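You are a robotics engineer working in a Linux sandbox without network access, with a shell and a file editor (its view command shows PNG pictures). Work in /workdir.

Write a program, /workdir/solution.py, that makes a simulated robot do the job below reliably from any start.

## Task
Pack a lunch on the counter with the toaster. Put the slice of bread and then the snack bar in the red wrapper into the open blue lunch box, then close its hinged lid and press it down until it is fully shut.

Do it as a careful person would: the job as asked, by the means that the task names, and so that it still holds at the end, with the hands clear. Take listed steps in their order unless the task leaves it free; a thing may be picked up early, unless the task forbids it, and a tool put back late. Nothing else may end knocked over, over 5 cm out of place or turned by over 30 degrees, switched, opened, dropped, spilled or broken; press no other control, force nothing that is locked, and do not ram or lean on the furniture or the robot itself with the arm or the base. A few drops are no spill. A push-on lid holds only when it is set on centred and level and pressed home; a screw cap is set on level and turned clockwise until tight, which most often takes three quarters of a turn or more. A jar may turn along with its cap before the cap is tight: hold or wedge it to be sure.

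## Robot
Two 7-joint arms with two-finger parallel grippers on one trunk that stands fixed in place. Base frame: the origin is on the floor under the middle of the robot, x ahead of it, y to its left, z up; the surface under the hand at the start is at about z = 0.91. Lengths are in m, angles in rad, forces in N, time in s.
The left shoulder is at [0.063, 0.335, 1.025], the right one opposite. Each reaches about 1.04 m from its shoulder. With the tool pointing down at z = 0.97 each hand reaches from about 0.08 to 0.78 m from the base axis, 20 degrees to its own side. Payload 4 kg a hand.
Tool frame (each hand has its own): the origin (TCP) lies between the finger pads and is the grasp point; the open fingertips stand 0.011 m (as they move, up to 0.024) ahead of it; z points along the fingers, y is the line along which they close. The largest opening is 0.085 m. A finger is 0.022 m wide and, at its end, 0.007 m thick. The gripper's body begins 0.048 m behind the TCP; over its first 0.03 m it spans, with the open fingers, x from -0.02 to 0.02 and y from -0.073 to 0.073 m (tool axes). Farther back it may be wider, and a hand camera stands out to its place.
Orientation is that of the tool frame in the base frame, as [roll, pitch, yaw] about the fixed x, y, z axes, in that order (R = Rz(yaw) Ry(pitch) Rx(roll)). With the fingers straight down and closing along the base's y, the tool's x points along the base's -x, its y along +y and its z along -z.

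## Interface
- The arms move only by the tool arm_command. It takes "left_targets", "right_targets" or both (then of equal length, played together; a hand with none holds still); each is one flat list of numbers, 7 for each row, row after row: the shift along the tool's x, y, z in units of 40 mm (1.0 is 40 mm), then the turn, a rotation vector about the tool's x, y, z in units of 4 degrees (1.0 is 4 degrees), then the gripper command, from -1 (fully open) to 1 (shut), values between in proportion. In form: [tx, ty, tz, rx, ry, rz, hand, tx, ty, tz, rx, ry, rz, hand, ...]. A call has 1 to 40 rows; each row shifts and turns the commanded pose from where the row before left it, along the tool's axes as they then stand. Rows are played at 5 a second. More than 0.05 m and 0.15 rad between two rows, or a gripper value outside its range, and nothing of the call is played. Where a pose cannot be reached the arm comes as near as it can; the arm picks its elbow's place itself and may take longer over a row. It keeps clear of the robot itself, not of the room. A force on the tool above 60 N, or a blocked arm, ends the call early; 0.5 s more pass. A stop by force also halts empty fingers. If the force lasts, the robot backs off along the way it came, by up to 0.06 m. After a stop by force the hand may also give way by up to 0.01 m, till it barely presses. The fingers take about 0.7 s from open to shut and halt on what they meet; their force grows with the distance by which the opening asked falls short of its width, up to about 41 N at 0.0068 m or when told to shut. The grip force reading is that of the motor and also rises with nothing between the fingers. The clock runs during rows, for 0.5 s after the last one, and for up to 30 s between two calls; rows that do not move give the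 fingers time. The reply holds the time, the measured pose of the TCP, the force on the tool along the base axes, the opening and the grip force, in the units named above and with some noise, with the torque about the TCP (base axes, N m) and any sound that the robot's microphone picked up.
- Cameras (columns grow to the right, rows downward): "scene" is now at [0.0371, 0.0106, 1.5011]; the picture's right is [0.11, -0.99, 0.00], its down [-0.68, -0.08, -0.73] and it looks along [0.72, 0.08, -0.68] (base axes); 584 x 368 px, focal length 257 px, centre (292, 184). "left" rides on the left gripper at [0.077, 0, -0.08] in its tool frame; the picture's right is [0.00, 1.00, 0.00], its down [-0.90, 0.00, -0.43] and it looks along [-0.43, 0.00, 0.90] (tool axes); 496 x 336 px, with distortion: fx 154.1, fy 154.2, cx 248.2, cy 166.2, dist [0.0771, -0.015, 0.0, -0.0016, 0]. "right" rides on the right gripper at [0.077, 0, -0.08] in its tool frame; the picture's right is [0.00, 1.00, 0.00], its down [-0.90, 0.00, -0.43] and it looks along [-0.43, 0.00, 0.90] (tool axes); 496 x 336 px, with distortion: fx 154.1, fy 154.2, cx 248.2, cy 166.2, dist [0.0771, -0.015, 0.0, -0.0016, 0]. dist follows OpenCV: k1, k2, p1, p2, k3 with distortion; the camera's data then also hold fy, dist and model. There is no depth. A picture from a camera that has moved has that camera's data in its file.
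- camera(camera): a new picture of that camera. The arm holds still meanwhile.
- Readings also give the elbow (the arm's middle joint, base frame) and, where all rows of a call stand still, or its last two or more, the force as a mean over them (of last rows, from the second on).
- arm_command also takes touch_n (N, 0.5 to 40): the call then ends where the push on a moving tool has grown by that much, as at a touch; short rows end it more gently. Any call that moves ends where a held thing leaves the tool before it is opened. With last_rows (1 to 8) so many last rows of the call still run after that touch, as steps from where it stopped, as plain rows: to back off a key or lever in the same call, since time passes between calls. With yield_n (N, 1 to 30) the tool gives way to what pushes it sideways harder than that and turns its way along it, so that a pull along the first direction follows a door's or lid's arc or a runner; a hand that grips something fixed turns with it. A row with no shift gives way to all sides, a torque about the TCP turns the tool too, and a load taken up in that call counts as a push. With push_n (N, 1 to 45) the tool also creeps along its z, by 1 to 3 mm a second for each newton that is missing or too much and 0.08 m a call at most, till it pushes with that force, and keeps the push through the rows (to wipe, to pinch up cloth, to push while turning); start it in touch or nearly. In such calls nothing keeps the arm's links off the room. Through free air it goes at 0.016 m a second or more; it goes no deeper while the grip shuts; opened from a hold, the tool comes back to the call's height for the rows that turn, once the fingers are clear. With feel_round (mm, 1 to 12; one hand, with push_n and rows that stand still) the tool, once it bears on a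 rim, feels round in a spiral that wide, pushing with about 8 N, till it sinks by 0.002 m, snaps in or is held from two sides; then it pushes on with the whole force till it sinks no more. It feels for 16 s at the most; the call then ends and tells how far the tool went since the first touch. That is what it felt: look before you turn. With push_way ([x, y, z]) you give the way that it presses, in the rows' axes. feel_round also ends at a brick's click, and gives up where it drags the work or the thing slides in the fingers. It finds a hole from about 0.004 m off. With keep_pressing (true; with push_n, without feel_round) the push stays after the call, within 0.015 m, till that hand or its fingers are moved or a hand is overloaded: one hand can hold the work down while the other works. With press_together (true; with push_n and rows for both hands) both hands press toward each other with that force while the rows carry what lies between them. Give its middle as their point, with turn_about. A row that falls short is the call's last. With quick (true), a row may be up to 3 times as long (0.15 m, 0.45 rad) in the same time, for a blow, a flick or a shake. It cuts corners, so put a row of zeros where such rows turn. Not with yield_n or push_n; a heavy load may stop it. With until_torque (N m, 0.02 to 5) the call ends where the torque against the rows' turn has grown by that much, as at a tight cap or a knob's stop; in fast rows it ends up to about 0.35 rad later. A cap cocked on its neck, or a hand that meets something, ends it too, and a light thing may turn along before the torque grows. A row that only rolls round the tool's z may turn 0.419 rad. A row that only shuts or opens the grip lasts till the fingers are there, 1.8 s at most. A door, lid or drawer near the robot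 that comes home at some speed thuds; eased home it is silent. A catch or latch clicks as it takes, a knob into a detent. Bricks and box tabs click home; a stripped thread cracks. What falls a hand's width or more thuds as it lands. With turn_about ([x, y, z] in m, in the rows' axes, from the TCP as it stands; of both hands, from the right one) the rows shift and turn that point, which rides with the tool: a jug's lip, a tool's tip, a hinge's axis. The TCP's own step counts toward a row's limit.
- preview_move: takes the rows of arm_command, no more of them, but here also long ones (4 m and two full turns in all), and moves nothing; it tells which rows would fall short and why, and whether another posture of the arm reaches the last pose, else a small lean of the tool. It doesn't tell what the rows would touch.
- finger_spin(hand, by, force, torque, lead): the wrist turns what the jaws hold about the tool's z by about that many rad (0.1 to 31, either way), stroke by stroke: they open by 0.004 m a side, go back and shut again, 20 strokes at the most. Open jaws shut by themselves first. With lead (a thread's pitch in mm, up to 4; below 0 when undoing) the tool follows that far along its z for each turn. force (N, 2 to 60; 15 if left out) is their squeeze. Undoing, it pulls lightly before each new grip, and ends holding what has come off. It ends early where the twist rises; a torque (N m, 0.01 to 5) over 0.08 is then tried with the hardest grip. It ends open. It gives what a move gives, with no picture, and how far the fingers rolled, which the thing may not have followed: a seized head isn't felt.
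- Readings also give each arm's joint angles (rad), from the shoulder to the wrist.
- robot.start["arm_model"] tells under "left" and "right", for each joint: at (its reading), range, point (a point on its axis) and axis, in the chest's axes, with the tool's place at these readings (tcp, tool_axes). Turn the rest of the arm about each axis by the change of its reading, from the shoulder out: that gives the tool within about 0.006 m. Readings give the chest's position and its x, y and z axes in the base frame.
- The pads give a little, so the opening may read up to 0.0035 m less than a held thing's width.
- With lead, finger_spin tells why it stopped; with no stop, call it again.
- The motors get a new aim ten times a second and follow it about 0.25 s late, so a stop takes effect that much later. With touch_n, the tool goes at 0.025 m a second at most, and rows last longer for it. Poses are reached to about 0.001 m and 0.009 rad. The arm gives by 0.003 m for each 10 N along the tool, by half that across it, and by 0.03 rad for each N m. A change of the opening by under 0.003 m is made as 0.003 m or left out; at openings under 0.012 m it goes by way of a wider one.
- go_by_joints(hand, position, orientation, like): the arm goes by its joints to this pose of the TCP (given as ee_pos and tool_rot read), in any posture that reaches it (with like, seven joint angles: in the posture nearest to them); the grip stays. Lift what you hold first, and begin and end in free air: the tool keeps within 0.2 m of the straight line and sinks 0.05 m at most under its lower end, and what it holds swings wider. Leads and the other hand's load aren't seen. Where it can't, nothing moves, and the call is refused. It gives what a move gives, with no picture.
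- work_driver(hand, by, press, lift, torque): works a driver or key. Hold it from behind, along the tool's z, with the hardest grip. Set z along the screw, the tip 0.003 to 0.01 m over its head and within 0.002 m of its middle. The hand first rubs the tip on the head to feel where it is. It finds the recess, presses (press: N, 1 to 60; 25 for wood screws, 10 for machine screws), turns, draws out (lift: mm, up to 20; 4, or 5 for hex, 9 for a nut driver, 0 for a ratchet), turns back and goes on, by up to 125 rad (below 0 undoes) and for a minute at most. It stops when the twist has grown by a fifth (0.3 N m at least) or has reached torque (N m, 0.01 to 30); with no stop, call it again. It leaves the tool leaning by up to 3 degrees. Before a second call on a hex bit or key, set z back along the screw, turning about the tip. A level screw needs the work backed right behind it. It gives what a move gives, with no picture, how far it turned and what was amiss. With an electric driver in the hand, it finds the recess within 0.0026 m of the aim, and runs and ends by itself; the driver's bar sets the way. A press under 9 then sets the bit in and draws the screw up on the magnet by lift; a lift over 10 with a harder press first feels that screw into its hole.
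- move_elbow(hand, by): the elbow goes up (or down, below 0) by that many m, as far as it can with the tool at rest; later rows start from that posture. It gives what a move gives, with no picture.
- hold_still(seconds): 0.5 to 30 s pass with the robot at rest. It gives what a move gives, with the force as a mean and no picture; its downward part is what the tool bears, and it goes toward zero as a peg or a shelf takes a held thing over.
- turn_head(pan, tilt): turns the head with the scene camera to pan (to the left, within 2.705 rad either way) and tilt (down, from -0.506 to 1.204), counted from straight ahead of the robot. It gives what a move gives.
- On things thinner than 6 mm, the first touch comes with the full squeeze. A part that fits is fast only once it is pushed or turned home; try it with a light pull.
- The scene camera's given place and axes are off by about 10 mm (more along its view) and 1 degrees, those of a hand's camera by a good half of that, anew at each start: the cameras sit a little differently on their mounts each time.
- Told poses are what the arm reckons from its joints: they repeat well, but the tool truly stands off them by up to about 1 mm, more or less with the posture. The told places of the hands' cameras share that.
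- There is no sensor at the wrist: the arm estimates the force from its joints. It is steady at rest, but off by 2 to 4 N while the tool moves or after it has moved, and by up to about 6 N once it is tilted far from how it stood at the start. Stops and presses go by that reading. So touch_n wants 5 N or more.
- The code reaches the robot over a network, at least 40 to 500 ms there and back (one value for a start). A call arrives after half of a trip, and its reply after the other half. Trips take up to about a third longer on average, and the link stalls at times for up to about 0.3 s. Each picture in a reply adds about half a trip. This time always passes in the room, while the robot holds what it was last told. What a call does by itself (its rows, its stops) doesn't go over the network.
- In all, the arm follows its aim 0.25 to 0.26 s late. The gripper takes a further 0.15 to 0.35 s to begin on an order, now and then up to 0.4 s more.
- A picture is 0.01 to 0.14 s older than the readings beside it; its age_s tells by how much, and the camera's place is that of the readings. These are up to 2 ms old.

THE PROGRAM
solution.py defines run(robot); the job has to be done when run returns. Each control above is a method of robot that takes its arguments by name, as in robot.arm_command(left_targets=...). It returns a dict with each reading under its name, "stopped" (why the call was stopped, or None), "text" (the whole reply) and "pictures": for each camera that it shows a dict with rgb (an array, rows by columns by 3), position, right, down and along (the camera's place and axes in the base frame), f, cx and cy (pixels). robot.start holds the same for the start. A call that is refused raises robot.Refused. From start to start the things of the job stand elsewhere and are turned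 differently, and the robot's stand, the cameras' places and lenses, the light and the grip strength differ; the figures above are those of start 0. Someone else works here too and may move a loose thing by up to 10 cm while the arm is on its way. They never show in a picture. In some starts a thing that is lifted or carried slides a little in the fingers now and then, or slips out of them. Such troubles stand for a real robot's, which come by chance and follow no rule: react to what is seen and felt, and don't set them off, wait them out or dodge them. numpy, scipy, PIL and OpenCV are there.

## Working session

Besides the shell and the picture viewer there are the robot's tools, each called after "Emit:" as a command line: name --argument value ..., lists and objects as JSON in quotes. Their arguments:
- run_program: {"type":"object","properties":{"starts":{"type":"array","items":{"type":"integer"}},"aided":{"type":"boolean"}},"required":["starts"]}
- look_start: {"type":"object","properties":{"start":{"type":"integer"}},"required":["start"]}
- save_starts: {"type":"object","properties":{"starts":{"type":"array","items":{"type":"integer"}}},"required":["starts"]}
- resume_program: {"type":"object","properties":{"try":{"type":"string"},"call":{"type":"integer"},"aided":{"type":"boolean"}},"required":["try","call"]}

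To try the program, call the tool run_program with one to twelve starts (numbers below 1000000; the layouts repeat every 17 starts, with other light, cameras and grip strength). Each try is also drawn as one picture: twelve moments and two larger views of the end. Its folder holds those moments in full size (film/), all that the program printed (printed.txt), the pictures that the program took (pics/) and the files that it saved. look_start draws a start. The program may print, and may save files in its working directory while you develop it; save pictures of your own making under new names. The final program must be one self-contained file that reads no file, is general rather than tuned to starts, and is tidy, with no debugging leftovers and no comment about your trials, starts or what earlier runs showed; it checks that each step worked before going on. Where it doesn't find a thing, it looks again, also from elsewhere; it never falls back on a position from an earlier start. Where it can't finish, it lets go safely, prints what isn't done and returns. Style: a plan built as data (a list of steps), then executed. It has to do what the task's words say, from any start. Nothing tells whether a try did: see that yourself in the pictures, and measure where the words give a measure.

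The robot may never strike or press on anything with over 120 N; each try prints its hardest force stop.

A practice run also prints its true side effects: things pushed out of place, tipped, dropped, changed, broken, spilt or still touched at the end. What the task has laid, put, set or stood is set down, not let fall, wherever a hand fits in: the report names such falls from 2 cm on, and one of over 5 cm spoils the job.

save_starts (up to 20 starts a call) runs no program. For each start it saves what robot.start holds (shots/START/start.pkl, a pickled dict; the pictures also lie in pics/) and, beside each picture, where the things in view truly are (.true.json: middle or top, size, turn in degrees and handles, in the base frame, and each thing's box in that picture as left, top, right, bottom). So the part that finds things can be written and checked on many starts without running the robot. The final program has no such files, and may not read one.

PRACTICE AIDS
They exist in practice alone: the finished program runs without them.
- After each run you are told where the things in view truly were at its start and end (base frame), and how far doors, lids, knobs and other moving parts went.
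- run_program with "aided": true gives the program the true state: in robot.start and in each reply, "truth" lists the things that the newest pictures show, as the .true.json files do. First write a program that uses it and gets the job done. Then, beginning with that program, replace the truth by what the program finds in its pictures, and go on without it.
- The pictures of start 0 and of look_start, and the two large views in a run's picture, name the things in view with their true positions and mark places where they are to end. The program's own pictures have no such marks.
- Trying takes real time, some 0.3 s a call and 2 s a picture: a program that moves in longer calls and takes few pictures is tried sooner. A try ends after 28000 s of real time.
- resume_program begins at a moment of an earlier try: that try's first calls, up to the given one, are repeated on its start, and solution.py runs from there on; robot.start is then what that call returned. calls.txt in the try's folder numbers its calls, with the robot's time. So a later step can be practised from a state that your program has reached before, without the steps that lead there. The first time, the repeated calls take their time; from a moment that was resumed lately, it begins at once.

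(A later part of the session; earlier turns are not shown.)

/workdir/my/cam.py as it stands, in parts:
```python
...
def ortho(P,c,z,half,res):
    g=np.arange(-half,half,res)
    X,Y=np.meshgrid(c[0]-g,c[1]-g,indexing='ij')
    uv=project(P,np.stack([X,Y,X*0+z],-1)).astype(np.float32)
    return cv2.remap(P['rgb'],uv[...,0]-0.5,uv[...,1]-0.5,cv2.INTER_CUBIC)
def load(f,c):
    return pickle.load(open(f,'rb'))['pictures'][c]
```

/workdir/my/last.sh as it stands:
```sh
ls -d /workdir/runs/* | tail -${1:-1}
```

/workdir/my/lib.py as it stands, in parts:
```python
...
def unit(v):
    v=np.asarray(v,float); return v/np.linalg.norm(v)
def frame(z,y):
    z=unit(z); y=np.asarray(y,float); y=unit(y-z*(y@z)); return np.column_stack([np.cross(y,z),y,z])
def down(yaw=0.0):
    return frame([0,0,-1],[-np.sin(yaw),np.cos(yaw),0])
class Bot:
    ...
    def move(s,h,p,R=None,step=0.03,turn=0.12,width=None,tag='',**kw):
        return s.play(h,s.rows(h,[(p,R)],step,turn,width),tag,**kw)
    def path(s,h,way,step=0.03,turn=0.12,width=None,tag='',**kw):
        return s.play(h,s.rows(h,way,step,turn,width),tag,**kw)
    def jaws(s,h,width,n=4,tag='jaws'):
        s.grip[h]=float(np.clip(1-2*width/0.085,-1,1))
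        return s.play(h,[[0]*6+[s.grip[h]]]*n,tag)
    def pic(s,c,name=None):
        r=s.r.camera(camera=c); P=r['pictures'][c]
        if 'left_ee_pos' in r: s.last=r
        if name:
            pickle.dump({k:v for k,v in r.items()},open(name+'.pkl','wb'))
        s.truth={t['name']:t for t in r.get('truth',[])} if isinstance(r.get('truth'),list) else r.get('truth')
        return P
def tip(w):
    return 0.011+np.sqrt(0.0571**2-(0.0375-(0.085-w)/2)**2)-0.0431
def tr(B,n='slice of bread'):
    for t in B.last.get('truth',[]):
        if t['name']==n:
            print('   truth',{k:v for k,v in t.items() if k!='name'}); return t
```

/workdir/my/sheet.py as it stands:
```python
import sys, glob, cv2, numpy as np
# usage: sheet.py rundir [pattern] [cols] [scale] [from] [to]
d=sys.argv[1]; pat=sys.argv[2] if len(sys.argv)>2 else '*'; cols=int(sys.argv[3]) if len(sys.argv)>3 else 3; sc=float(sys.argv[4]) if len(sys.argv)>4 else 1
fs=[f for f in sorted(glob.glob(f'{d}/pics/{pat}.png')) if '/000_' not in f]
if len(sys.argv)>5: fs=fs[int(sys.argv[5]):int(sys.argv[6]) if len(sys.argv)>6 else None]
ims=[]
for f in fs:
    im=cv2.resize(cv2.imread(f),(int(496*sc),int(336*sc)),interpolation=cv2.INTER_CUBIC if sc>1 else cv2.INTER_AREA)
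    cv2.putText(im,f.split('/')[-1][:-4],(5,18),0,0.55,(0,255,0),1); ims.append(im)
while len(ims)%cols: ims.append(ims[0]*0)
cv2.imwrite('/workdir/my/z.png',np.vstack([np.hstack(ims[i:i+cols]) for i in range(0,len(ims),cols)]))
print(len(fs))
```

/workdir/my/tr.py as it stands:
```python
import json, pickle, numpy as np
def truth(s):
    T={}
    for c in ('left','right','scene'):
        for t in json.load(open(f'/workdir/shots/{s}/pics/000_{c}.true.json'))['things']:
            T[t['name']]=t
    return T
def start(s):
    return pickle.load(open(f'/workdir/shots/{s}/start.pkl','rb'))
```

Emit:
run_program --starts '[0]' --aided true

```text
start 0: the program ran to its end; ended at 30 s after 21 calls; force stops 0; side effects: none; picture: runs/005_start0/film.png
truly, at the start (base frame, m): slice of bread middle [0.422, 0.044, 0.917]; lunch box middle [0.712, 0.015, 0.931], turned 180.0 degrees; snack bar middle [0.352, -0.134, 0.921], turned 90.0 degrees; lunch box lid middle [0.711, -0.097, 1.02], turned to 105.0 degrees (shut 0.0, open 105.0); lime middle [0.45, -0.305, 0.933], turned -90.0 degrees; range oven dial middle [0.332, 0.25, 0.857], turned to 0.0 degrees (shut 0.0, open 260.0); toaster browning dial middle [0.571, -0.28, 0.948], turned to 100.0 degrees (shut 0.0, open 250.0); toaster lever middle [0.681, -0.25, 1.036], slid to -0.0 (shut 0.0, open 0.076); range front right knob middle [0.332, 0.354, 0.857], turned to 180.0 degrees (shut 180.0, open 0.0); toaster middle [0.712, -0.25, 1.005], turned -90.0 degrees
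truly, at the end (base frame, m): slice of bread middle [0.422, 0.042, 0.917]; lunch box middle [0.712, 0.015, 0.932], turned 180.0 degrees; snack bar middle [0.352, -0.134, 0.921], turned 90.0 degrees; lunch box lid middle [0.711, -0.097, 1.02], turned to 105.0 degrees (shut 0.0, open 105.0); range oven dial middle [0.332, 0.25, 0.857], turned to 0.0 degrees (shut 0.0, open 260.0); lime middle [0.45, -0.305, 0.933], turned -90.0 degrees; top stove counter drawer middle [0.574, -0.14, 0.778], slid to 0.0 (shut 0.0, open 0.475); toaster cancel button middle [0.575, -0.22, 0.948], slid to -0.0 (shut 0.0, open 0.002); toaster browning dial middle [0.571, -0.28, 0.948], turned to 100.0 degrees (shut 0.0, open 250.0); range front right knob middle [0.332, 0.354, 0.857], turned to 180.0 degrees (shut 180.0, open 0.0); toaster lever middle [0.681, -0.25, 1.036], slid to -0.0 (shut 0.0, open 0.076); second stove counter drawer middle [0.574, -0.14, 0.635], slid to 0.0 (shut 0.0, open 0.475); toaster middle [0.712, -0.25, 1.005], turned -90.0 degrees; range back right knob middle [0.332, 0.457, 0.857], turned to 180.0 degrees (shut 180.0, open 0.0)
truly, parts that move: lunch box lid turns from 0 (shut) to 105 (open) degrees: 105 at the start, 105 to 105 on the way, 105 at the end; range oven dial turns from 0 (shut) to 260 (open) degrees: 0 at the start, 0 to 0 on the way, 0 at the end; toaster browning dial turns from 0 (shut) to 250 (open) degrees: 100 at the start, 100 to 100 on the way, 100 at the end; toaster lever slides from 0 (shut) to 76 (open) mm: -0 at the start, -0 to -0 on the way, -0 at the end; range front right knob turns from 180 (shut) to 0 (open) degrees: 180 at the start, 180 to 180 on the way, 180 at the end; top stove counter drawer slides from 0 (shut)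 to 475 (open) mm: 0 at the start, 0 to 0 on the way, 0 at the end; second stove counter drawer slides from 0 (shut) to 475 (open) mm: 0 at the start, 0 to 0 on the way, 0 at the end; range back right knob turns from 180 (shut) to 0 (open) degrees: 180 at the start, 180 to 180 on the way, 180 at the end
 right t 2.0 [0.3496, -0.2999, 1.2004] [3.14, 0.0, 3.14] F [-1.3, 0.3, -0.1] w 0.0853 0.0 stop None []
 left t 4.7 [0.3804, 0.0273, 0.9491] [3.138, 0.002, -2.616] F [-1.7, -1.6, 1.3] w 0.0853 0.0 stop None []
 left t 6.2 [0.3808, 0.0273, 0.9296] [3.141, 0.0, -2.618] F [1.3, -2.0, 1.5] w 0.0853 0.0 stop None []
jaws left t 8.3 [0.3807, 0.0273, 0.93] [3.141, 0.0, -2.618] F [1.2, -2.1, 1.7] w 0.0765 0.6 stop None []
   truth {'centre': [0.422, 0.044, 0.917], 'corners': [[0.482, 0.077, 0.917], [0.382, 0.1, 0.912], [0.36, 0.014, 0.92], [0.456, -0.014, 0.917]], 'top_z': 0.923}
jaws left t 10.5 [0.3807, 0.0275, 0.9303] [3.141, 0.0, -2.618] F [1.2, -2.0, 2.0] w 0.0695 0.7 stop None []
   truth {'centre': [0.422, 0.044, 0.917], 'corners': [[0.482, 0.076, 0.917], [0.381, 0.099, 0.912], [0.36, 0.014, 0.92], [0.455, -0.014, 0.917]], 'top_z': 0.923}
jaws left t 12.7 [0.3807, 0.0275, 0.9306] [3.141, 0.0, -2.618] F [1.1, -2.2, 2.2] w 0.0648 0.9 stop None []
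   truth {'centre': [0.421, 0.044, 0.917], 'corners': [[0.482, 0.076, 0.917], [0.38, 0.098, 0.913], [0.36, 0.014, 0.92], [0.454, -0.014, 0.917]], 'top_z': 0.923}
 left t 14.6 [0.3801, 0.0272, 0.9441] [3.141, 0.0, -2.618] F [-1.5, -2.2, -0.7] w 0.0645 0.1 stop None []
   truth {'centre': [0.422, 0.044, 0.917], 'corners': [[0.482, 0.077, 0.917], [0.381, 0.099, 0.914], [0.36, 0.014, 0.92], [0.456, -0.014, 0.917]], 'top_z': 0.924}
 left t 17.2 [0.3796, 0.0274, 0.979] [3.141, 0.0, -2.618] F [0.0, -1.9, 0.4] w 0.0645 0.0 stop None []
   truth {'centre': [0.422, 0.044, 0.917], 'corners': [[0.482, 0.076, 0.917], [0.382, 0.1, 0.921], [0.36, 0.014, 0.913], [0.456, -0.014, 0.917]], 'top_z': 0.923}
   truth {'centre': [0.422, 0.044, 0.917], 'corners': [[0.482, 0.076, 0.917], [0.382, 0.1, 0.921], [0.36, 0.014, 0.913], [0.456, -0.014, 0.917]], 'top_z': 0.923}
 left t 26.4 [0.3805, 0.0262, 0.9314] [3.141, 0.0, -2.618] F [0.3, 0.0, 6.0] w 0.0648 1.2 stop None []
jaws left t 28.3 [0.3805, 0.026, 0.9303] [-3.133, -0.004, -2.618] F [0.8, 0.1, 2.1] w 0.0848 0.1 stop None []
 left t 29.8 [0.38, 0.0276, 0.9501] [-3.142, 0.0, -2.618] F [-0.3, 0.8, -0.4] w 0.0848 0.0 stop None []
   truth {'centre': [0.422, 0.042, 0.917], 'corners': [[0.481, 0.077, 0.917], [0.38, 0.096, 0.912], [0.362, 0.009, 0.913], [0.459, -0.015, 0.917]], 'top_z': 0.923}
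```

```bash
cd /workdir; python3 my/sheet.py $(sh my/last.sh) '*' 3 1
```

```text
9
```

View /workdir/my/z.png

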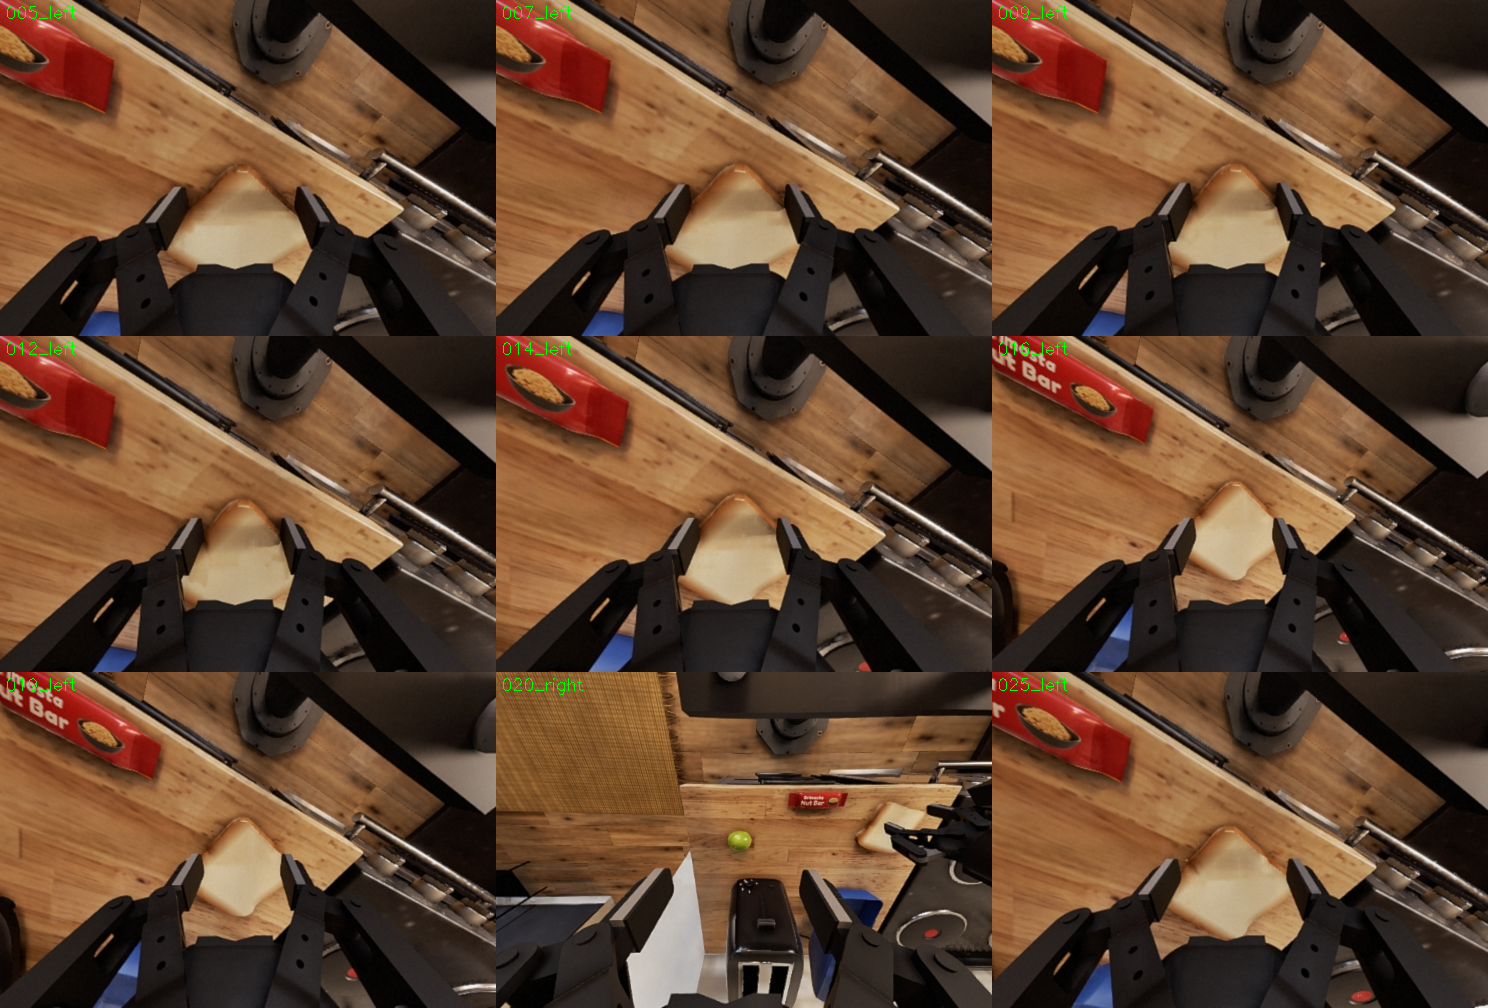

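```bash
cd /workdir; cat > my/e4.py <<'E'
def run(robot):
    B=Bot(robot)
    T={t['name']:t for t in robot.start['truth']}
    b=np.array(T['slice of bread']['centre'])
    yaw=np.radians(-15)
    Rz=Rot.from_euler('z',yaw).as_matrix()
    corner=b+Rz@[-0.055,-0.046,0]
    d=Rz@unit([1,1,0])
    g=corner+d*0.028
    R=down(yaw+np.pi/4)
    B.move('right',[0.35,-0.3,1.2])
    B.move('left',[g[0],g[1],0.95],R)
    for W in (0.058,0.050):
        z=lambda w:0.91+0.0012+tip(w)
        B.move('left',[g[0],g[1],z(0.080)],R,step=0.005)
        for w in np.linspace(0.078,W,4):
            B.move('left',[g[0],g[1],z(w)],R,width=w)
        B.jaws('left',W,2); B.pic('left'); tr(B)
        B.move('left',[g[0],g[1],z(W)+0.015],R,step=0.003)
        B.pic('left'); tr(B)
        B.move('left',[g[0],g[1],z(W)+0.05],R,step=0.005)
        B.pic('left'); t=tr(B)
        if t['centre'][2]>0.925:
            B.last=robot.hold_still(seconds=5)
            B.pic('left'); tr(B); B.pic('right')
            B.move('left',[g[0],g[1],z(W)],R,step=0.005)
        B.jaws('left',0.085)
        B.move('left',[g[0],g[1],0.95],R,step=0.005)
        B.pic('left'); tr(B)
        if t['centre'][2]>0.925: break
E
cat my/lib.py my/e4.py > solution.py
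```

```text
(no output)
```

Emit:
run_program --starts '[0]' --aided true

```text
start 0: the program ran to its end; ended at 50 s after 34 calls; force stops 0; side effects: none; picture: runs/006_start0/film.png
truly, at the start (base frame, m): slice of bread middle [0.422, 0.044, 0.917]; lunch box middle [0.712, 0.015, 0.931], turned 180.0 degrees; snack bar middle [0.352, -0.134, 0.921], turned 90.0 degrees; lunch box lid middle [0.711, -0.097, 1.02], turned to 105.0 degrees (shut 0.0, open 105.0); lime middle [0.45, -0.305, 0.933], turned -90.0 degrees; range oven dial middle [0.332, 0.25, 0.857], turned to 0.0 degrees (shut 0.0, open 260.0); toaster browning dial middle [0.571, -0.28, 0.948], turned to 100.0 degrees (shut 0.0, open 250.0); toaster lever middle [0.681, -0.25, 1.036], slid to -0.0 (shut 0.0, open 0.076); range front right knob middle [0.332, 0.354, 0.857], turned to 180.0 degrees (shut 180.0, open 0.0); toaster middle [0.712, -0.25, 1.005], turned -90.0 degrees
truly, at the end (base frame, m): slice of bread middle [0.411, 0.041, 0.917]; lunch box middle [0.712, 0.015, 0.932], turned 180.0 degrees; snack bar middle [0.352, -0.134, 0.921], turned 90.0 degrees; lunch box lid middle [0.711, -0.097, 1.02], turned to 105.0 degrees (shut 0.0, open 105.0); range oven dial middle [0.332, 0.25, 0.857], turned to 0.0 degrees (shut 0.0, open 260.0); lime middle [0.45, -0.305, 0.933], turned -90.0 degrees; top stove counter drawer middle [0.574, -0.14, 0.778], slid to 0.0 (shut 0.0, open 0.475); toaster cancel button middle [0.575, -0.22, 0.948], slid to -0.0 (shut 0.0, open 0.002); toaster browning dial middle [0.571, -0.28, 0.948], turned to 100.0 degrees (shut 0.0, open 250.0); range front right knob middle [0.332, 0.354, 0.857], turned to 180.0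 degrees (shut 180.0, open 0.0); toaster lever middle [0.681, -0.25, 1.036], slid to -0.0 (shut 0.0, open 0.076); second stove counter drawer middle [0.574, -0.14, 0.635], slid to 0.0 (shut 0.0, open 0.475); toaster middle [0.712, -0.25, 1.005], turned -90.0 degrees; range back right knob middle [0.332, 0.457, 0.857], turned to 180.0 degrees (shut 180.0, open 0.0)
truly, parts that move: lunch box lid turns from 0 (shut) to 105 (open) degrees: 105 at the start, 105 to 105 on the way, 105 at the end; range oven dial turns from 0 (shut) to 260 (open) degrees: 0 at the start, 0 to 0 on the way, 0 at the end; toaster browning dial turns from 0 (shut) to 250 (open) degrees: 100 at the start, 100 to 100 on the way, 100 at the end; toaster lever slides from 0 (shut) to 76 (open) mm: -0 at the start, -0 to -0 on the way, -0 at the end; range front right knob turns from 180 (shut) to 0 (open) degrees: 180 at the start, 180 to 180 on the way, 180 at the end; top stove counter drawer slides from 0 (shut) to 475 (open) mm: 0 at the start, 0 to 0 on the way, 0 at the end; second stove counter drawer slides from 0 (shut) to 475 (open) mm: 0 at the start, 0 to 0 on the way, 0 at the end; range back right knob turns from 180 (shut) to 0 (open) degrees: 180 at the start, 180 to 180 on the way, 180 at the end
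.041, 0.917], 'corners': [[0.472, 0.072, 0.917], [0.372, 0.097, 0.921], [0.348, 0.013, 0.92], [0.442, -0.018, 0.917]], 'top_z': 0.924}
jaws left t 19.9 [0.3812, 0.0282, 0.9806] [-3.138, 0.005, -2.623] F [1.6, -2.2, -0.3] w 0.0848 0.1 stop None []
 left t 22.0 [0.3816, 0.0278, 0.9501] [-3.14, 0.0, -2.616] F [-0.7, -0.4, 1.4] w 0.0848 0.1 stop None []
   truth {'centre': [0.411, 0.041, 0.917], 'corners': [[0.472, 0.072, 0.917], [0.372, 0.098, 0.921], [0.349, 0.013, 0.92], [0.443, -0.018, 0.917]], 'top_z': 0.923}
 left t 24.1 [0.3807, 0.0273, 0.9258] [-3.141, 0.0, -2.616] F [-1.6, -0.8, 4.9] w 0.0853 1.5 stop None []
 left t 25.5 [0.3816, 0.027, 0.9267] [-3.141, 0.0, -2.618] F [0.1, -0.4, 8.5] w 0.0765 4.1 stop None []
 left t 26.9 [0.3814, 0.0281, 0.9294] [3.14, 0.002, -2.618] F [-0.9, 0.9, 8.0] w 0.0673 4.1 stop None []
 left t 28.3 [0.3814, 0.0283, 0.9313] [3.138, 0.003, -2.618] F [-0.8, 0.7, 11.5] w 0.0585 4.9 stop None []
 left t 29.7 [0.3808, 0.0286, 0.933] [3.14, -0.004, -2.616] F [-0.7, 1.4, 11.9] w 0.0495 5.3 stop None []
jaws left t 30.8 [0.3807, 0.0285, 0.933] [3.14, -0.004, -2.616] F [-0.7, 1.3, 11.8] w 0.0495 4.4 stop None []
   truth {'centre': [0.412, 0.041, 0.919], 'corners': [[0.471, 0.077, 0.92], [0.377, 0.09, 0.921], [0.351, 0.012, 0.928], [0.435, -0.012, 0.916]], 'top_z': 0.94}
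 left t 33.0 [0.3811, 0.0271, 0.942] [-3.14, -0.002, -2.618] F [0.7, -1.6, 0.4] w 0.0485 0.2 stop None []
   truth {'centre': [0.413, 0.04, 0.924], 'corners': [[0.471, 0.077, 0.919], [0.376, 0.088, 0.916], [0.353, 0.011, 0.94], [0.436, -0.012, 0.919]], 'top_z': 0.952}
 left t 35.7 [0.381, 0.0282, 0.9822] [-3.138, 0.0, -2.618] F [0.4, -2.3, -2.3] w 0.0485 0.4 stop None []
   truth {'centre': [0.409, 0.041, 0.947], 'corners': [[0.461, 0.073, 0.919], [0.362, 0.077, 0.94], [0.368, 0.022, 0.998], [0.437, -0.004, 0.928]], 'top_z': 1.005}
   truth {'centre': [0.409, 0.041, 0.947], 'corners': [[0.442, 0.002, 0.924], [0.456, 0.078, 0.921], [0.361, 0.075, 0.938], [0.402, -0.012, 0.936]], 'top_z': 1.006}
 left t 45.1 [0.3813, 0.027, 0.9347] [-3.138, 0.002, -2.618] F [-0.2, 0.2, 6.5] w 0.0488 0.9 stop None []
jaws left t 48.1 [0.3811, 0.0271, 0.9359] [-3.14, 0.0, -2.618] F [0.9, 0.1, -0.3] w 0.0853 0.0 stop None []
 left t 49.4 [0.3811, 0.0284, 0.9458] [-3.14, 0.0, -2.618] F [1.9, -1.4, -2.5] w 0.0853 0.1 stop None []
   truth {'centre': [0.411, 0.041, 0.917], 'corners': [[0.472, 0.073, 0.917], [0.37, 0.094, 0.913], [0.35, 0.011, 0.92], [0.442, -0.017, 0.917]], 'top_z': 0.925}
```

```bash
cd /workdir; python3 my/sheet.py $(sh my/last.sh) '*' 3 1
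```

```text
10
```

View /workdir/my/z.png

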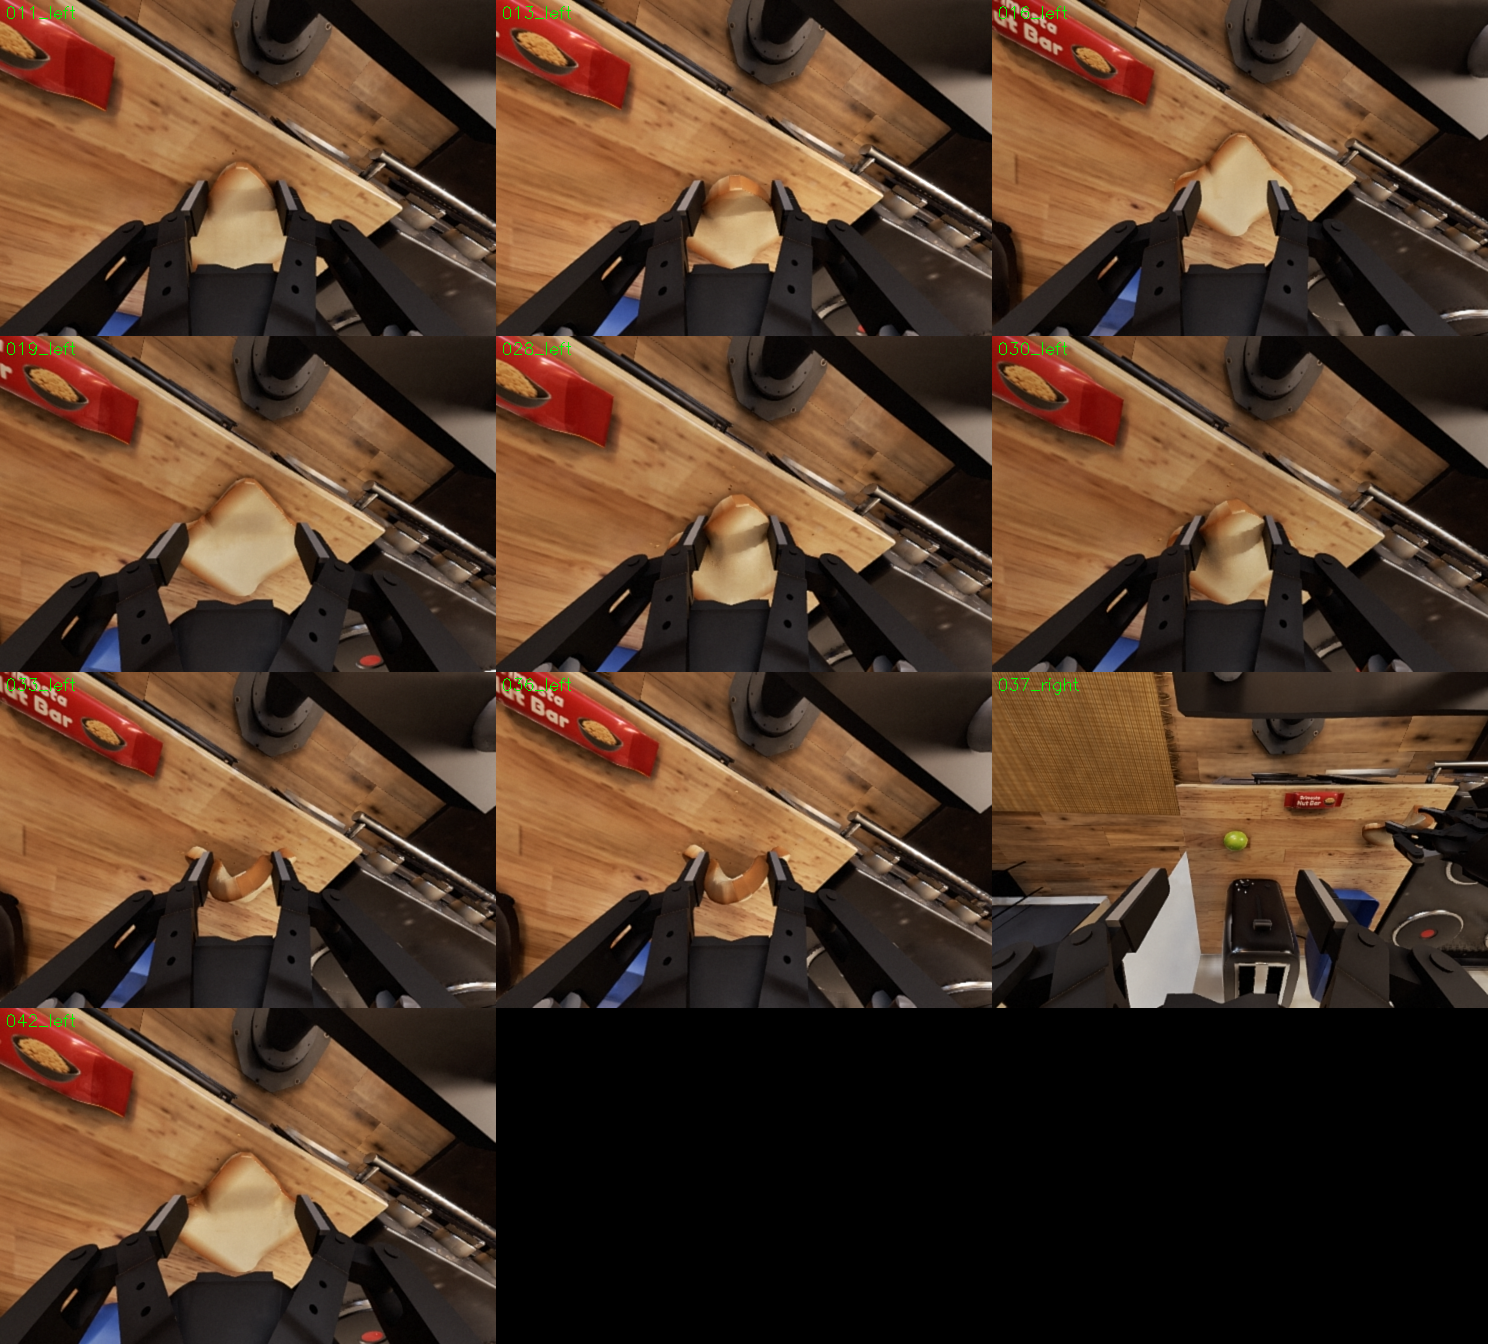

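```bash
cd /workdir; cat > my/e5.py <<'E'
def run(robot):
    B=Bot(robot)
    B.move('left',[0.33,0.42,1.25])
    B.move('right',[0.42,-0.2,1.2])
    # look back at the robot
    B.move('right',[0.42,-0.2,1.25],frame([-0.5,0.3,-0.8],[0,1,0]))
    B.pic('right','a')
    B.move('right',[0.40,-0.2,1.25],down(np.pi/2))
    B.move('right',[0.38,-0.2,1.15],frame([0,0.7,-0.7],[-1,0,0]))
    B.pic('right','b')
    B.pic('left','c')
    B.move('right',[0.38,-0.25,1.15],down())
    B.last=robot.turn_head(pan=0.0,tilt=0.1); B.pic('scene','d')
    B.last=robot.turn_head(pan=0.0,tilt=1.2); B.pic('scene','e')
    B.last=robot.turn_head(pan=0.0,tilt=0.8); B.pic('scene','f')
    print(B.last['text'])
E
cat my/lib.py my/e5.py > solution.py
```

```text
(no output)
```

Emit:
run_program --starts '[3]'

```text
start 3: the program ran to its end; ended at 23 s after 15 calls; force stops 0; side effects: none; picture: runs/007_start3/film.png
truly, at the start (base frame, m): slice of bread middle [0.386, 0.1, 0.917]; lunch box middle [0.578, 0.032, 0.931], turned 74.0 degrees; snack bar middle [0.317, -0.034, 0.921], turned 72.0 degrees; lunch box lid middle [0.471, 0.063, 1.02], turned to 105.0 degrees (shut 0.0, open 105.0); lime middle [0.4, -0.23, 0.933], turned -90.0 degrees; toaster cancel button middle [0.525, -0.22, 0.948], slid to -0.0 (shut 0.0, open 0.002); toaster browning dial middle [0.521, -0.28, 0.948], turned to 100.0 degrees (shut 0.0, open 250.0); toaster lever middle [0.631, -0.25, 1.036], slid to -0.0 (shut 0.0, open 0.076); range oven dial middle [0.282, 0.25, 0.857], turned to 0.0 degrees (shut 0.0, open 260.0); toaster middle [0.662, -0.25, 1.005], turned -90.0 degrees; range front right knob middle [0.282, 0.354, 0.857], turned to 180.0 degrees (shut 180.0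, open 0.0)
truly, at the end (base frame, m): slice of bread middle [0.386, 0.1, 0.917]; lunch box middle [0.578, 0.032, 0.931], turned 74.0 degrees; snack bar middle [0.317, -0.034, 0.921], turned 72.0 degrees; lunch box lid middle [0.471, 0.063, 1.02], turned to 105.0 degrees (shut 0.0, open 105.0); lime middle [0.4, -0.23, 0.933], turned -90.0 degrees; toaster browning dial middle [0.521, -0.28, 0.948], turned to 100.0 degrees (shut 0.0, open 250.0); toaster cancel button middle [0.525, -0.22, 0.948], slid to -0.0 (shut 0.0, open 0.002); toaster lever middle [0.631, -0.25, 1.036], slid to -0.0 (shut 0.0, open 0.076); toaster middle [0.662, -0.25, 1.005], turned -90.0 degrees; saucepan lid middle [0.45, 0.671, 1.035], turned -90.0 degrees; saucepan middle [0.45, 0.587, 0.969], turned -90.0 degrees; range back right knob middle [0.282, 0.457, 0.857], turned to 180.0 degrees (shut 180.0, open 0.0); range front right knob middle [0.282, 0.354, 0.857], turned to 180.0 degrees (shut 180.0, open 0.0); top stove counter drawer middle [0.524, -0.14, 0.778], slid to 0.0 (shut 0.0, open 0.475); range back left knob middle [0.282, 0.561, 0.857], turned to 180.0 degrees (shut 180.0, open 0.0); range oven dial middle [0.282, 0.25, 0.857], turned to 0.0 degrees (shut 0.0, open 260.0)
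truly, parts that move: lunch box lid turns from 0 (shut) to 105 (open) degrees: 105 at the start, 105 to 105 on the way, 105 at the end; toaster cancel button slides from 0 (shut) to 2 (open) mm: -0 at the start, -0 to -0 on the way, -0 at the end; toaster browning dial turns from 0 (shut) to 250 (open) degrees: 100 at the start, 100 to 100 on the way, 100 at the end; toaster lever slides from 0 (shut) to 76 (open) mm: -0 at the start, -0 to -0 on the way, -0 at the end; range oven dial turns from 0 (shut) to 260 (open) degrees: 0 at the start, 0 to 0 on the way, 0 at the end; range front right knob turns from 180 (shut) to 0 (open) degrees: 180 at the start, 180 to 180 on the way, 180 at the end; range back right knob turns from 180 (shut) to 0 (open) degrees: 180 at the start, 180 to 180 on the way, 180 at the end; range back left knob turns from 180 (shut) to 0 (open) degrees: 180 at the start, 180 to 180 on the way, 180 at the end
 left t 3.5 [0.3298, 0.4201, 1.2502] [-3.138, 0.0, 3.14] F [0.2, -0.2, 0.6] w 0.0851 0.1 stop None []
 right t 5.0 [0.4208, -0.1999, 1.1999] [-3.142, -0.004, 3.139] F [-1.2, -0.7, -0.1] w 0.0851 0.0 stop None []
 right t 6.5 [0.4198, -0.1996, 1.2189] [3.033, -0.207, 3.122] F [-2.7, -0.8, 1.1] w 0.0851 0.1 stop None []
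 right t 8.4 [0.4142, -0.2003, 1.226] [3.019, -0.139, -2.761] F [-1.2, -0.1, -0.6] w 0.0851 0.0 stop None []
 right t 12.0 [0.3805, -0.2002, 1.15] [-3.136, 0.784, -1.571] F [0.3, 0.7, 2.3] w 0.0851 0.1 stop None []
 right t 16.5 [0.3799, -0.2501, 1.1504] [-3.141, 0.002, -3.14] F [-1.2, 1.0, 0.3] w 0.0851 0.1 stop None []
clock: 22.5
left_ee_pos: [0.3296, 0.4202, 1.2501]
left_tool_rot: [-3.14, 0.002, 3.141]
left_wrist_force: [0.2, -0.2, -0.3]
left_ft_torque: [0.11, -0.03, -0.05]
left_width: 0.0851
left_grasp_force: 0.0
left_joint angles: [1.381, -0.311, 1.175, 1.246, 0.314, 1.998, 3.051]
left_elbow: [0.0459, 0.4531, 1.4268]
right_ee_pos: [0.38, -0.2502, 1.1502]
right_tool_rot: [3.14, 0.004, -3.138]
right_wrist_force: [-0.8, 1.5, -0.2]
right_ft_torque: [-0.36, -0.06, 0.05]
right_width: 0.0851
right_grasp_force: 0.0
right_joint angles: [-0.791, 0.599, -1.874, 1.464, 0.592, 1.827, 2.171]
right_elbow: [0.2139, -0.5041, 1.3761]
chest position: [-0.0001, -0.0001, 1.0246]
chest axes: [[1.0, 0.0, 0.0], [0.0, 1.0, 0.0], [0.0, 0.0, 1.0]]
head pan, tilt: [0.0, 0.799]
```

```bash
cd /workdir; ls $(sh my/last.sh)/pics/*png; python3 my/sheet.py $(sh my/last.sh) '*' 3 1.1
```

```text
/workdir/runs/007_start3/pics/000_left.png
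/workdir/runs/007_start3/pics/000_right.png
/workdir/runs/007_start3/pics/000_scene.png
/workdir/runs/007_start3/pics/005_right.png
/workdir/runs/007_start3/pics/009_right.png
/workdir/runs/007_start3/pics/010_left.png
/workdir/runs/007_start3/pics/014_scene.png
/workdir/runs/007_start3/pics/016_scene.png
/workdir/runs/007_start3/pics/018_scene.png
6
```

View /workdir/my/z.png

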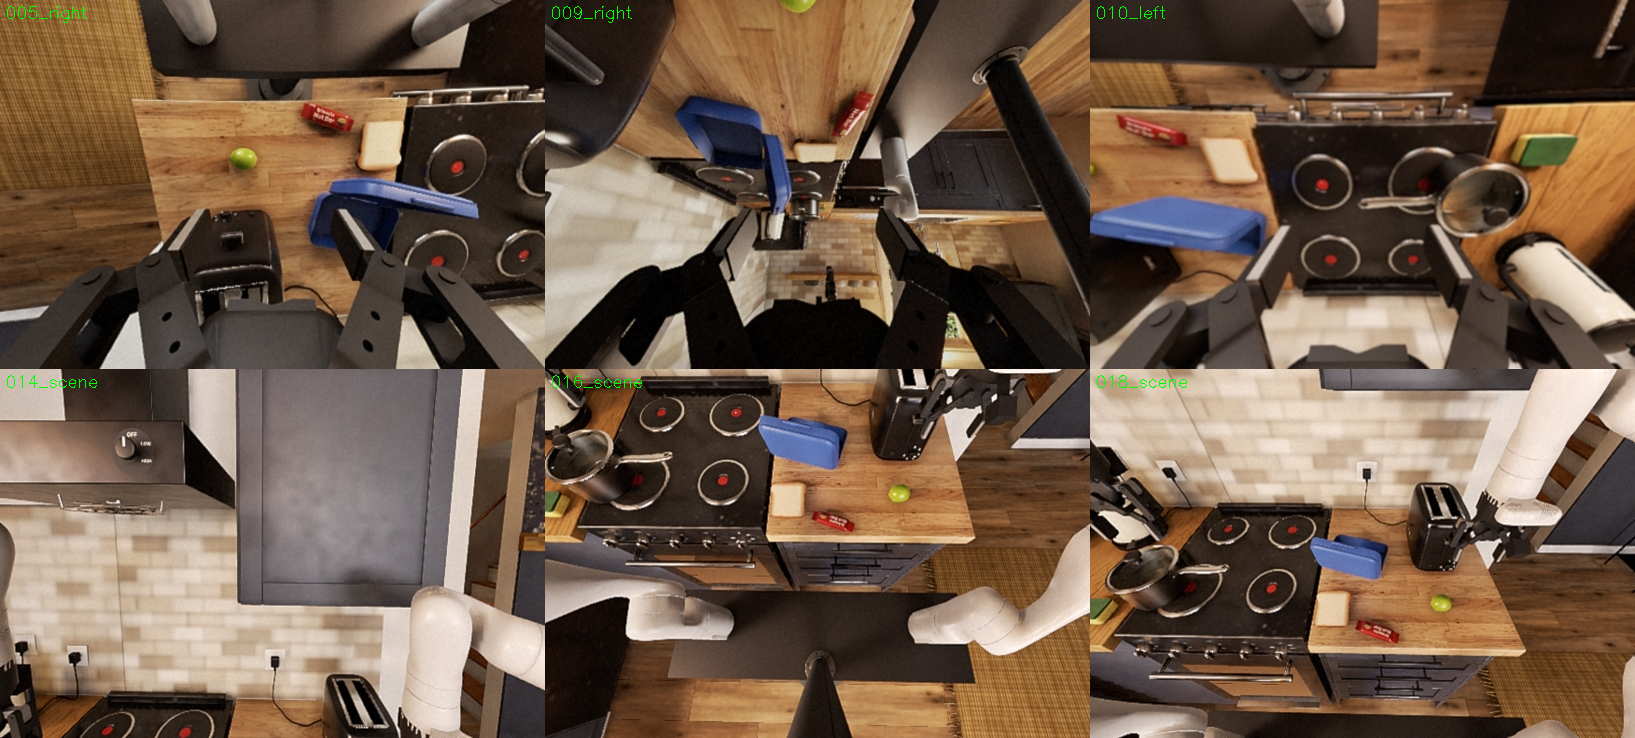

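```bash
cd /workdir; cat > my/kin.py <<'E'
import numpy as np
from scipy.spatial.transform import Rotation as Rot
def rodr(a,t):
    K=np.array([[0,-a[2],a[1]],[a[2],0,-a[0]],[-a[1],a[0],0]])
    return np.eye(3)+np.sin(t)*K+(1-np.cos(t))*K@K
class Kin:
    def __init__(s,st,h):
        m=st['arm_model'][h]; s.q0=np.array(m['at']); s.lim=np.array(m['range'])
        o=np.array(st['chest position'])
        s.pt=np.array(m['point'])+o; s.ax=np.array(m['axis']); s.ax/=np.linalg.norm(s.ax,axis=1)[:,None]
        s.tcp=np.array(m['tcp'])+o; s.R=np.array(m['tool_axes']).T
    def fk(s,q):
        R=np.eye(3); t=np.zeros(3); P=[];A=[]
        for i in range(7):
            P.append(R@s.pt[i]+t); A.append(R@s.ax[i])
            Q=rodr(s.ax[i],q[i]-s.q0[i]); t=t+R@(s.pt[i]-Q@s.pt[i]); R=R@Q
        return R@s.tcp+t,R@s.R,np.array(P),np.array(A)
    def ik(s,p,R,q,it=60):
        q=np.array(q,float)
        for _ in range(it):
            x,Q,P,A=s.fk(q)
            e=np.r_[p-x,0.3*Rot.from_matrix(R@Q.T).as_rotvec()]
            if np.linalg.norm(e)<3e-4: return q,True
            J=np.vstack([np.cross(A,x-P).T,0.3*A.T])
            free=np.ones(7,bool)
            for _ in range(3):
                Jf=J*free; dq=Jf.T@np.linalg.solve(Jf@Jf.T+1e-4*np.eye(6),e)
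                bad=((q+dq<s.lim[:,0])&(q<=s.lim[:,0]+1e-6))|((q+dq>s.lim[:,1])&(q>=s.lim[:,1]-1e-6))
                if not (bad&free).any(): break
                free&=~bad
            dq*=min(1,0.4/np.abs(dq).max())
            q=np.clip(q+dq,s.lim[:,0],s.lim[:,1])
        return q,False
E
cat > my/k1.py <<'E'
import sys; sys.path.insert(0,'my')
from tr import *; from kin import *; from lib import *; from cam import *
st=start(0); K=Kin(st,'left')
print(K.fk([0.445, 0.792, -0.106, 1.012, -0.15, 1.73, 2.608])[0], K.fk([1.381, -0.311, 1.175, 1.246, 0.314, 1.998, 3.051])[0])
def tilted(az,pitch,side):
    a,p=np.radians([az,pitch]); z=np.array([np.cos(a)*np.cos(p),np.sin(a)*np.cos(p),-np.sin(p)])
    x=side*np.array([-np.sin(a),np.cos(a),0]); return np.column_stack([x,np.cross(z,x),z])
rng=np.random.default_rng(0)
for xe in (0.262,0.362):
  for y in (0.0,0.1,0.15):
    for az in (-30,0,30):
      line=f'xe {xe} y {y} az {az}: '
      for pitch in (40,55):
        for side in (1,-1):
            q0=K.q0.copy(); q0[6]=rng.uniform(-1,1)
            best=None
            for k in range(4):
                q0[6]=[-2,-0.7,0.7,2][k]
                q,ok=K.ik(np.array([xe-0.025,y,0.905]),tilted(az,pitch,side),q0)
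                if ok:
                    m=np.minimum(q-K.lim[:,0],K.lim[:,1]-q).min()
                    if best is None or m>best[0]: best=(m,q)
            line+=f' p{pitch}s{side:+d} '+('   --        ' if best is None else f'm{best[0]:.2f} j7 {best[1][6]:+.1f}')
      print(line)
P=load('runs/007_start3/d.pkl','scene')
def ray(P,u,v): return P['along']+P['right']*(u-P['cx'])/P['f']+P['down']*(v-P['cy'])/P['f']
s=584/545.6
for u,v in [(238,603-369),(235,507-369),(187,483-369)]:
    r=ray(P,u*s,v*368/369.6); print([ (P['position']+r*(y-P['position'][1])/r[1]) for y in (0.14,0.16,0.18)])
E
python3 my/k1.py
```

```text
[0.4573 0.0437 0.9711] [0.3296 0.4205 1.2502]
xe 0.262 y 0.0 az -30:  p40s+1    --         p40s-1    --         p55s+1 m0.13 j7 -2.3 p55s-1 m0.13 j7 -0.7
xe 0.262 y 0.0 az 0:  p40s+1 m0.35 j7 -2.2 p40s-1 m0.35 j7 -1.3 p55s+1 m0.38 j7 +2.3 p55s-1 m0.38 j7 -0.9
xe 0.262 y 0.0 az 30:  p40s+1 m0.50 j7 +1.9 p40s-1 m0.52 j7 -1.2 p55s+1 m0.66 j7 +2.0 p55s-1 m0.66 j7 -1.1
xe 0.262 y 0.1 az -30:  p40s+1    --         p40s-1    --         p55s+1    --         p55s-1    --        
xe 0.262 y 0.1 az 0:  p40s+1 m0.05 j7 -2.8 p40s-1 m0.05 j7 -0.1 p55s+1 m0.10 j7 -2.2 p55s-1 m0.10 j7 -1.1
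xe 0.262 y 0.1 az 30:  p40s+1 m0.39 j7 +1.7 p40s-1 m0.39 j7 -1.5 p55s+1 m0.35 j7 +2.0 p55s-1 m0.35 j7 -1.2
xe 0.262 y 0.15 az -30:  p40s+1    --         p40s-1    --         p55s+1    --         p55s-1    --        
xe 0.262 y 0.15 az 0:  p40s+1    --         p40s-1    --         p55s+1    --         p55s-1    --        
xe 0.262 y 0.15 az 30:  p40s+1 m0.23 j7 +1.6 p40s-1 m0.24 j7 -0.5 p55s+1 m0.20 j7 +2.0 p55s-1 m0.21 j7 -1.3
xe 0.362 y 0.0 az -30:  p40s+1 m0.00 j7 -2.2 p40s-1 m0.01 j7 +0.2 p55s+1 m0.20 j7 +2.6 p55s-1 m0.19 j7 -0.5
xe 0.362 y 0.0 az 0:  p40s+1 m0.34 j7 -2.1 p40s-1 m0.33 j7 -1.1 p55s+1 m0.42 j7 +2.5 p55s-1 m0.42 j7 -0.7
xe 0.362 y 0.0 az 30:  p40s+1 m0.64 j7 +2.1 p40s-1 m0.67 j7 -1.0 p55s+1 m0.72 j7 +2.2 p55s-1 m0.72 j7 -0.9
xe 0.362 y 0.1 az -30:  p40s+1    --         p40s-1    --         p55s+1    --         p55s-1    --        
xe 0.362 y 0.1 az 0:  p40s+1 m0.04 j7 -3.0 p40s-1 m0.04 j7 -0.7 p55s+1 m0.15 j7 -2.6 p55s-1 m0.15 j7 -0.8
xe 0.362 y 0.1 az 30:  p40s+1 m0.40 j7 +1.9 p40s-1 m0.41 j7 -1.3 p55s+1 m0.41 j7 +2.2 p55s-1 m0.41 j7 -0.9
xe 0.362 y 0.15 az -30:  p40s+1    --         p40s-1    --         p55s+1    --         p55s-1    --        
xe 0.362 y 0.15 az 0:  p40s+1    --         p40s-1    --         p55s+1 m0.03 j7 -3.0 p55s-1 m0.03 j7 -0.8
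xe 0.362 y 0.15 az 30:  p40s+1 m0.25 j7 +1.8 p40s-1 m0.26 j7 -1.4 p55s+1 m0.27 j7 +2.2 p55s-1 m0.27 j7 -0.9
[array([0.8821, 0.14  , 1.3016]), array([1.0008, 0.16  , 1.2634]), array([1.1195, 0.18  , 1.2252])]
[array([0.8489, 0.14  , 1.6518]), array([0.9629, 0.16  , 1.6636]), array([1.0768, 0.18  , 1.6754])]
[array([0.4063, 0.14  , 1.6418]), array([0.457 , 0.16  , 1.6522]), array([0.5078, 0.18  , 1.6626])]
```

```bash
cd /workdir; cat > my/k2.py <<'E'
import sys; sys.path.insert(0,'my')
from tr import *; from lib import *; from cam import *
def ray(P,u,v): return unit(P['along']+P['right']*(u-P['cx'])/P['f']+P['down']*(v-P['cy'])/P['f'])
off={}
for s in range(17):
    T=truth(s); off[s]=np.array(T['range oven dial']['centre'])-[0.332,0.25,0.857]
print({s:tuple(np.round(o[:2],3).tolist()) for s,o in off.items()})
obs=[(start(16)['pictures']['scene'],16,334,67),(start(2)['pictures']['scene'],2,190,43),(start(7)['pictures']['scene'],7,132,34),(start(11)['pictures']['scene'],11,99,18),(load('runs/007_start3/d.pkl','scene'),3,255,233),(load('runs/007_start3/f.pkl','scene'),3,248,20)]
A=np.zeros((3,3));b=np.zeros(3)
for P,s,u,v in obs:
    r=ray(P,u,v); o=P['position']-off[s]; M=np.eye(3)-np.outer(r,r); A+=M; b+=M@o
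    print(s,[o+r*(x-o[0])/r[0] for x in (0.56,0.62,0.68)])
print(np.linalg.solve(A,b))
# counter edges
for f,c in (('runs/002_start0/bread_top.pkl','left'),('runs/002_start0/box_top.pkl','left')):
    P=load(f,c)
ims=[ortho(load('runs/002_start0/sc3.pkl','scene'),[0.6,-0.05],0.91,0.42,0.001),ortho(load('runs/002_start0/box_top.pkl','left'),[0.6,-0.05],0.91,0.42,0.001)]
im=np.hstack(ims)[:,:,::-1].copy()
for k in range(2):
  for x in np.arange(0.2,1.01,0.1):
    r=int((0.6+0.42-x)*1000); cv2.line(im,(k*840,r),(k*840+15,r),(0,255,0),1); cv2.putText(im,f'{x:.1f}',(k*840+15,r),0,0.5,(0,255,0))
  for y in np.arange(-0.4,0.35,0.1):
    c=int((-0.05+0.42-y)*1000)+k*840; cv2.line(im,(c,825),(c,840),(0,255,0),1); cv2.putText(im,f'{y:.1f}',(c,820),0,0.5,(0,255,0))
cv2.imwrite('my/z.png',im)
E
python3 my/k2.py
```

```text
{0: (0.0, 0.0), 1: (0.0, 0.0), 2: (0.0, 0.05), 3: (-0.05, 0.0), 4: (0.0, 0.05), 5: (0.05, 0.05), 6: (0.0, 0.05), 7: (0.05, 0.05), 8: (-0.05, 0.05), 9: (0.05, 0.1), 10: (-0.05, 0.05), 11: (0.05, 0.05), 12: (0.0, 0.05), 13: (0.0, 0.0), 14: (0.05, 0.05), 15: (-0.05, 0.05), 16: (0.05, 0.0)}
16 [array([0.56  , 0.0771, 1.404 ]), array([0.62  , 0.0825, 1.393 ]), array([0.68  , 0.088 , 1.3819])]
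2 [array([0.56  , 0.0817, 1.4197]), array([0.62 , 0.098, 1.41 ]), array([0.68  , 0.1143, 1.4003])]
7 [array([0.56  , 0.0844, 1.4277]), array([0.62  , 0.101 , 1.4198]), array([0.68  , 0.1177, 1.4119])]
11 [array([0.56  , 0.081 , 1.4195]), array([0.62  , 0.0977, 1.4114]), array([0.68  , 0.1145, 1.4034])]
3 [array([0.56  , 0.0768, 1.4214]), array([0.62  , 0.0868, 1.4021]), array([0.68  , 0.0969, 1.3828])]
3 [array([0.56  , 0.0757, 1.4137]), array([0.62  , 0.0852, 1.4032]), array([0.68  , 0.0948, 1.3927])]
[0.5353 0.0744 1.4222]
```

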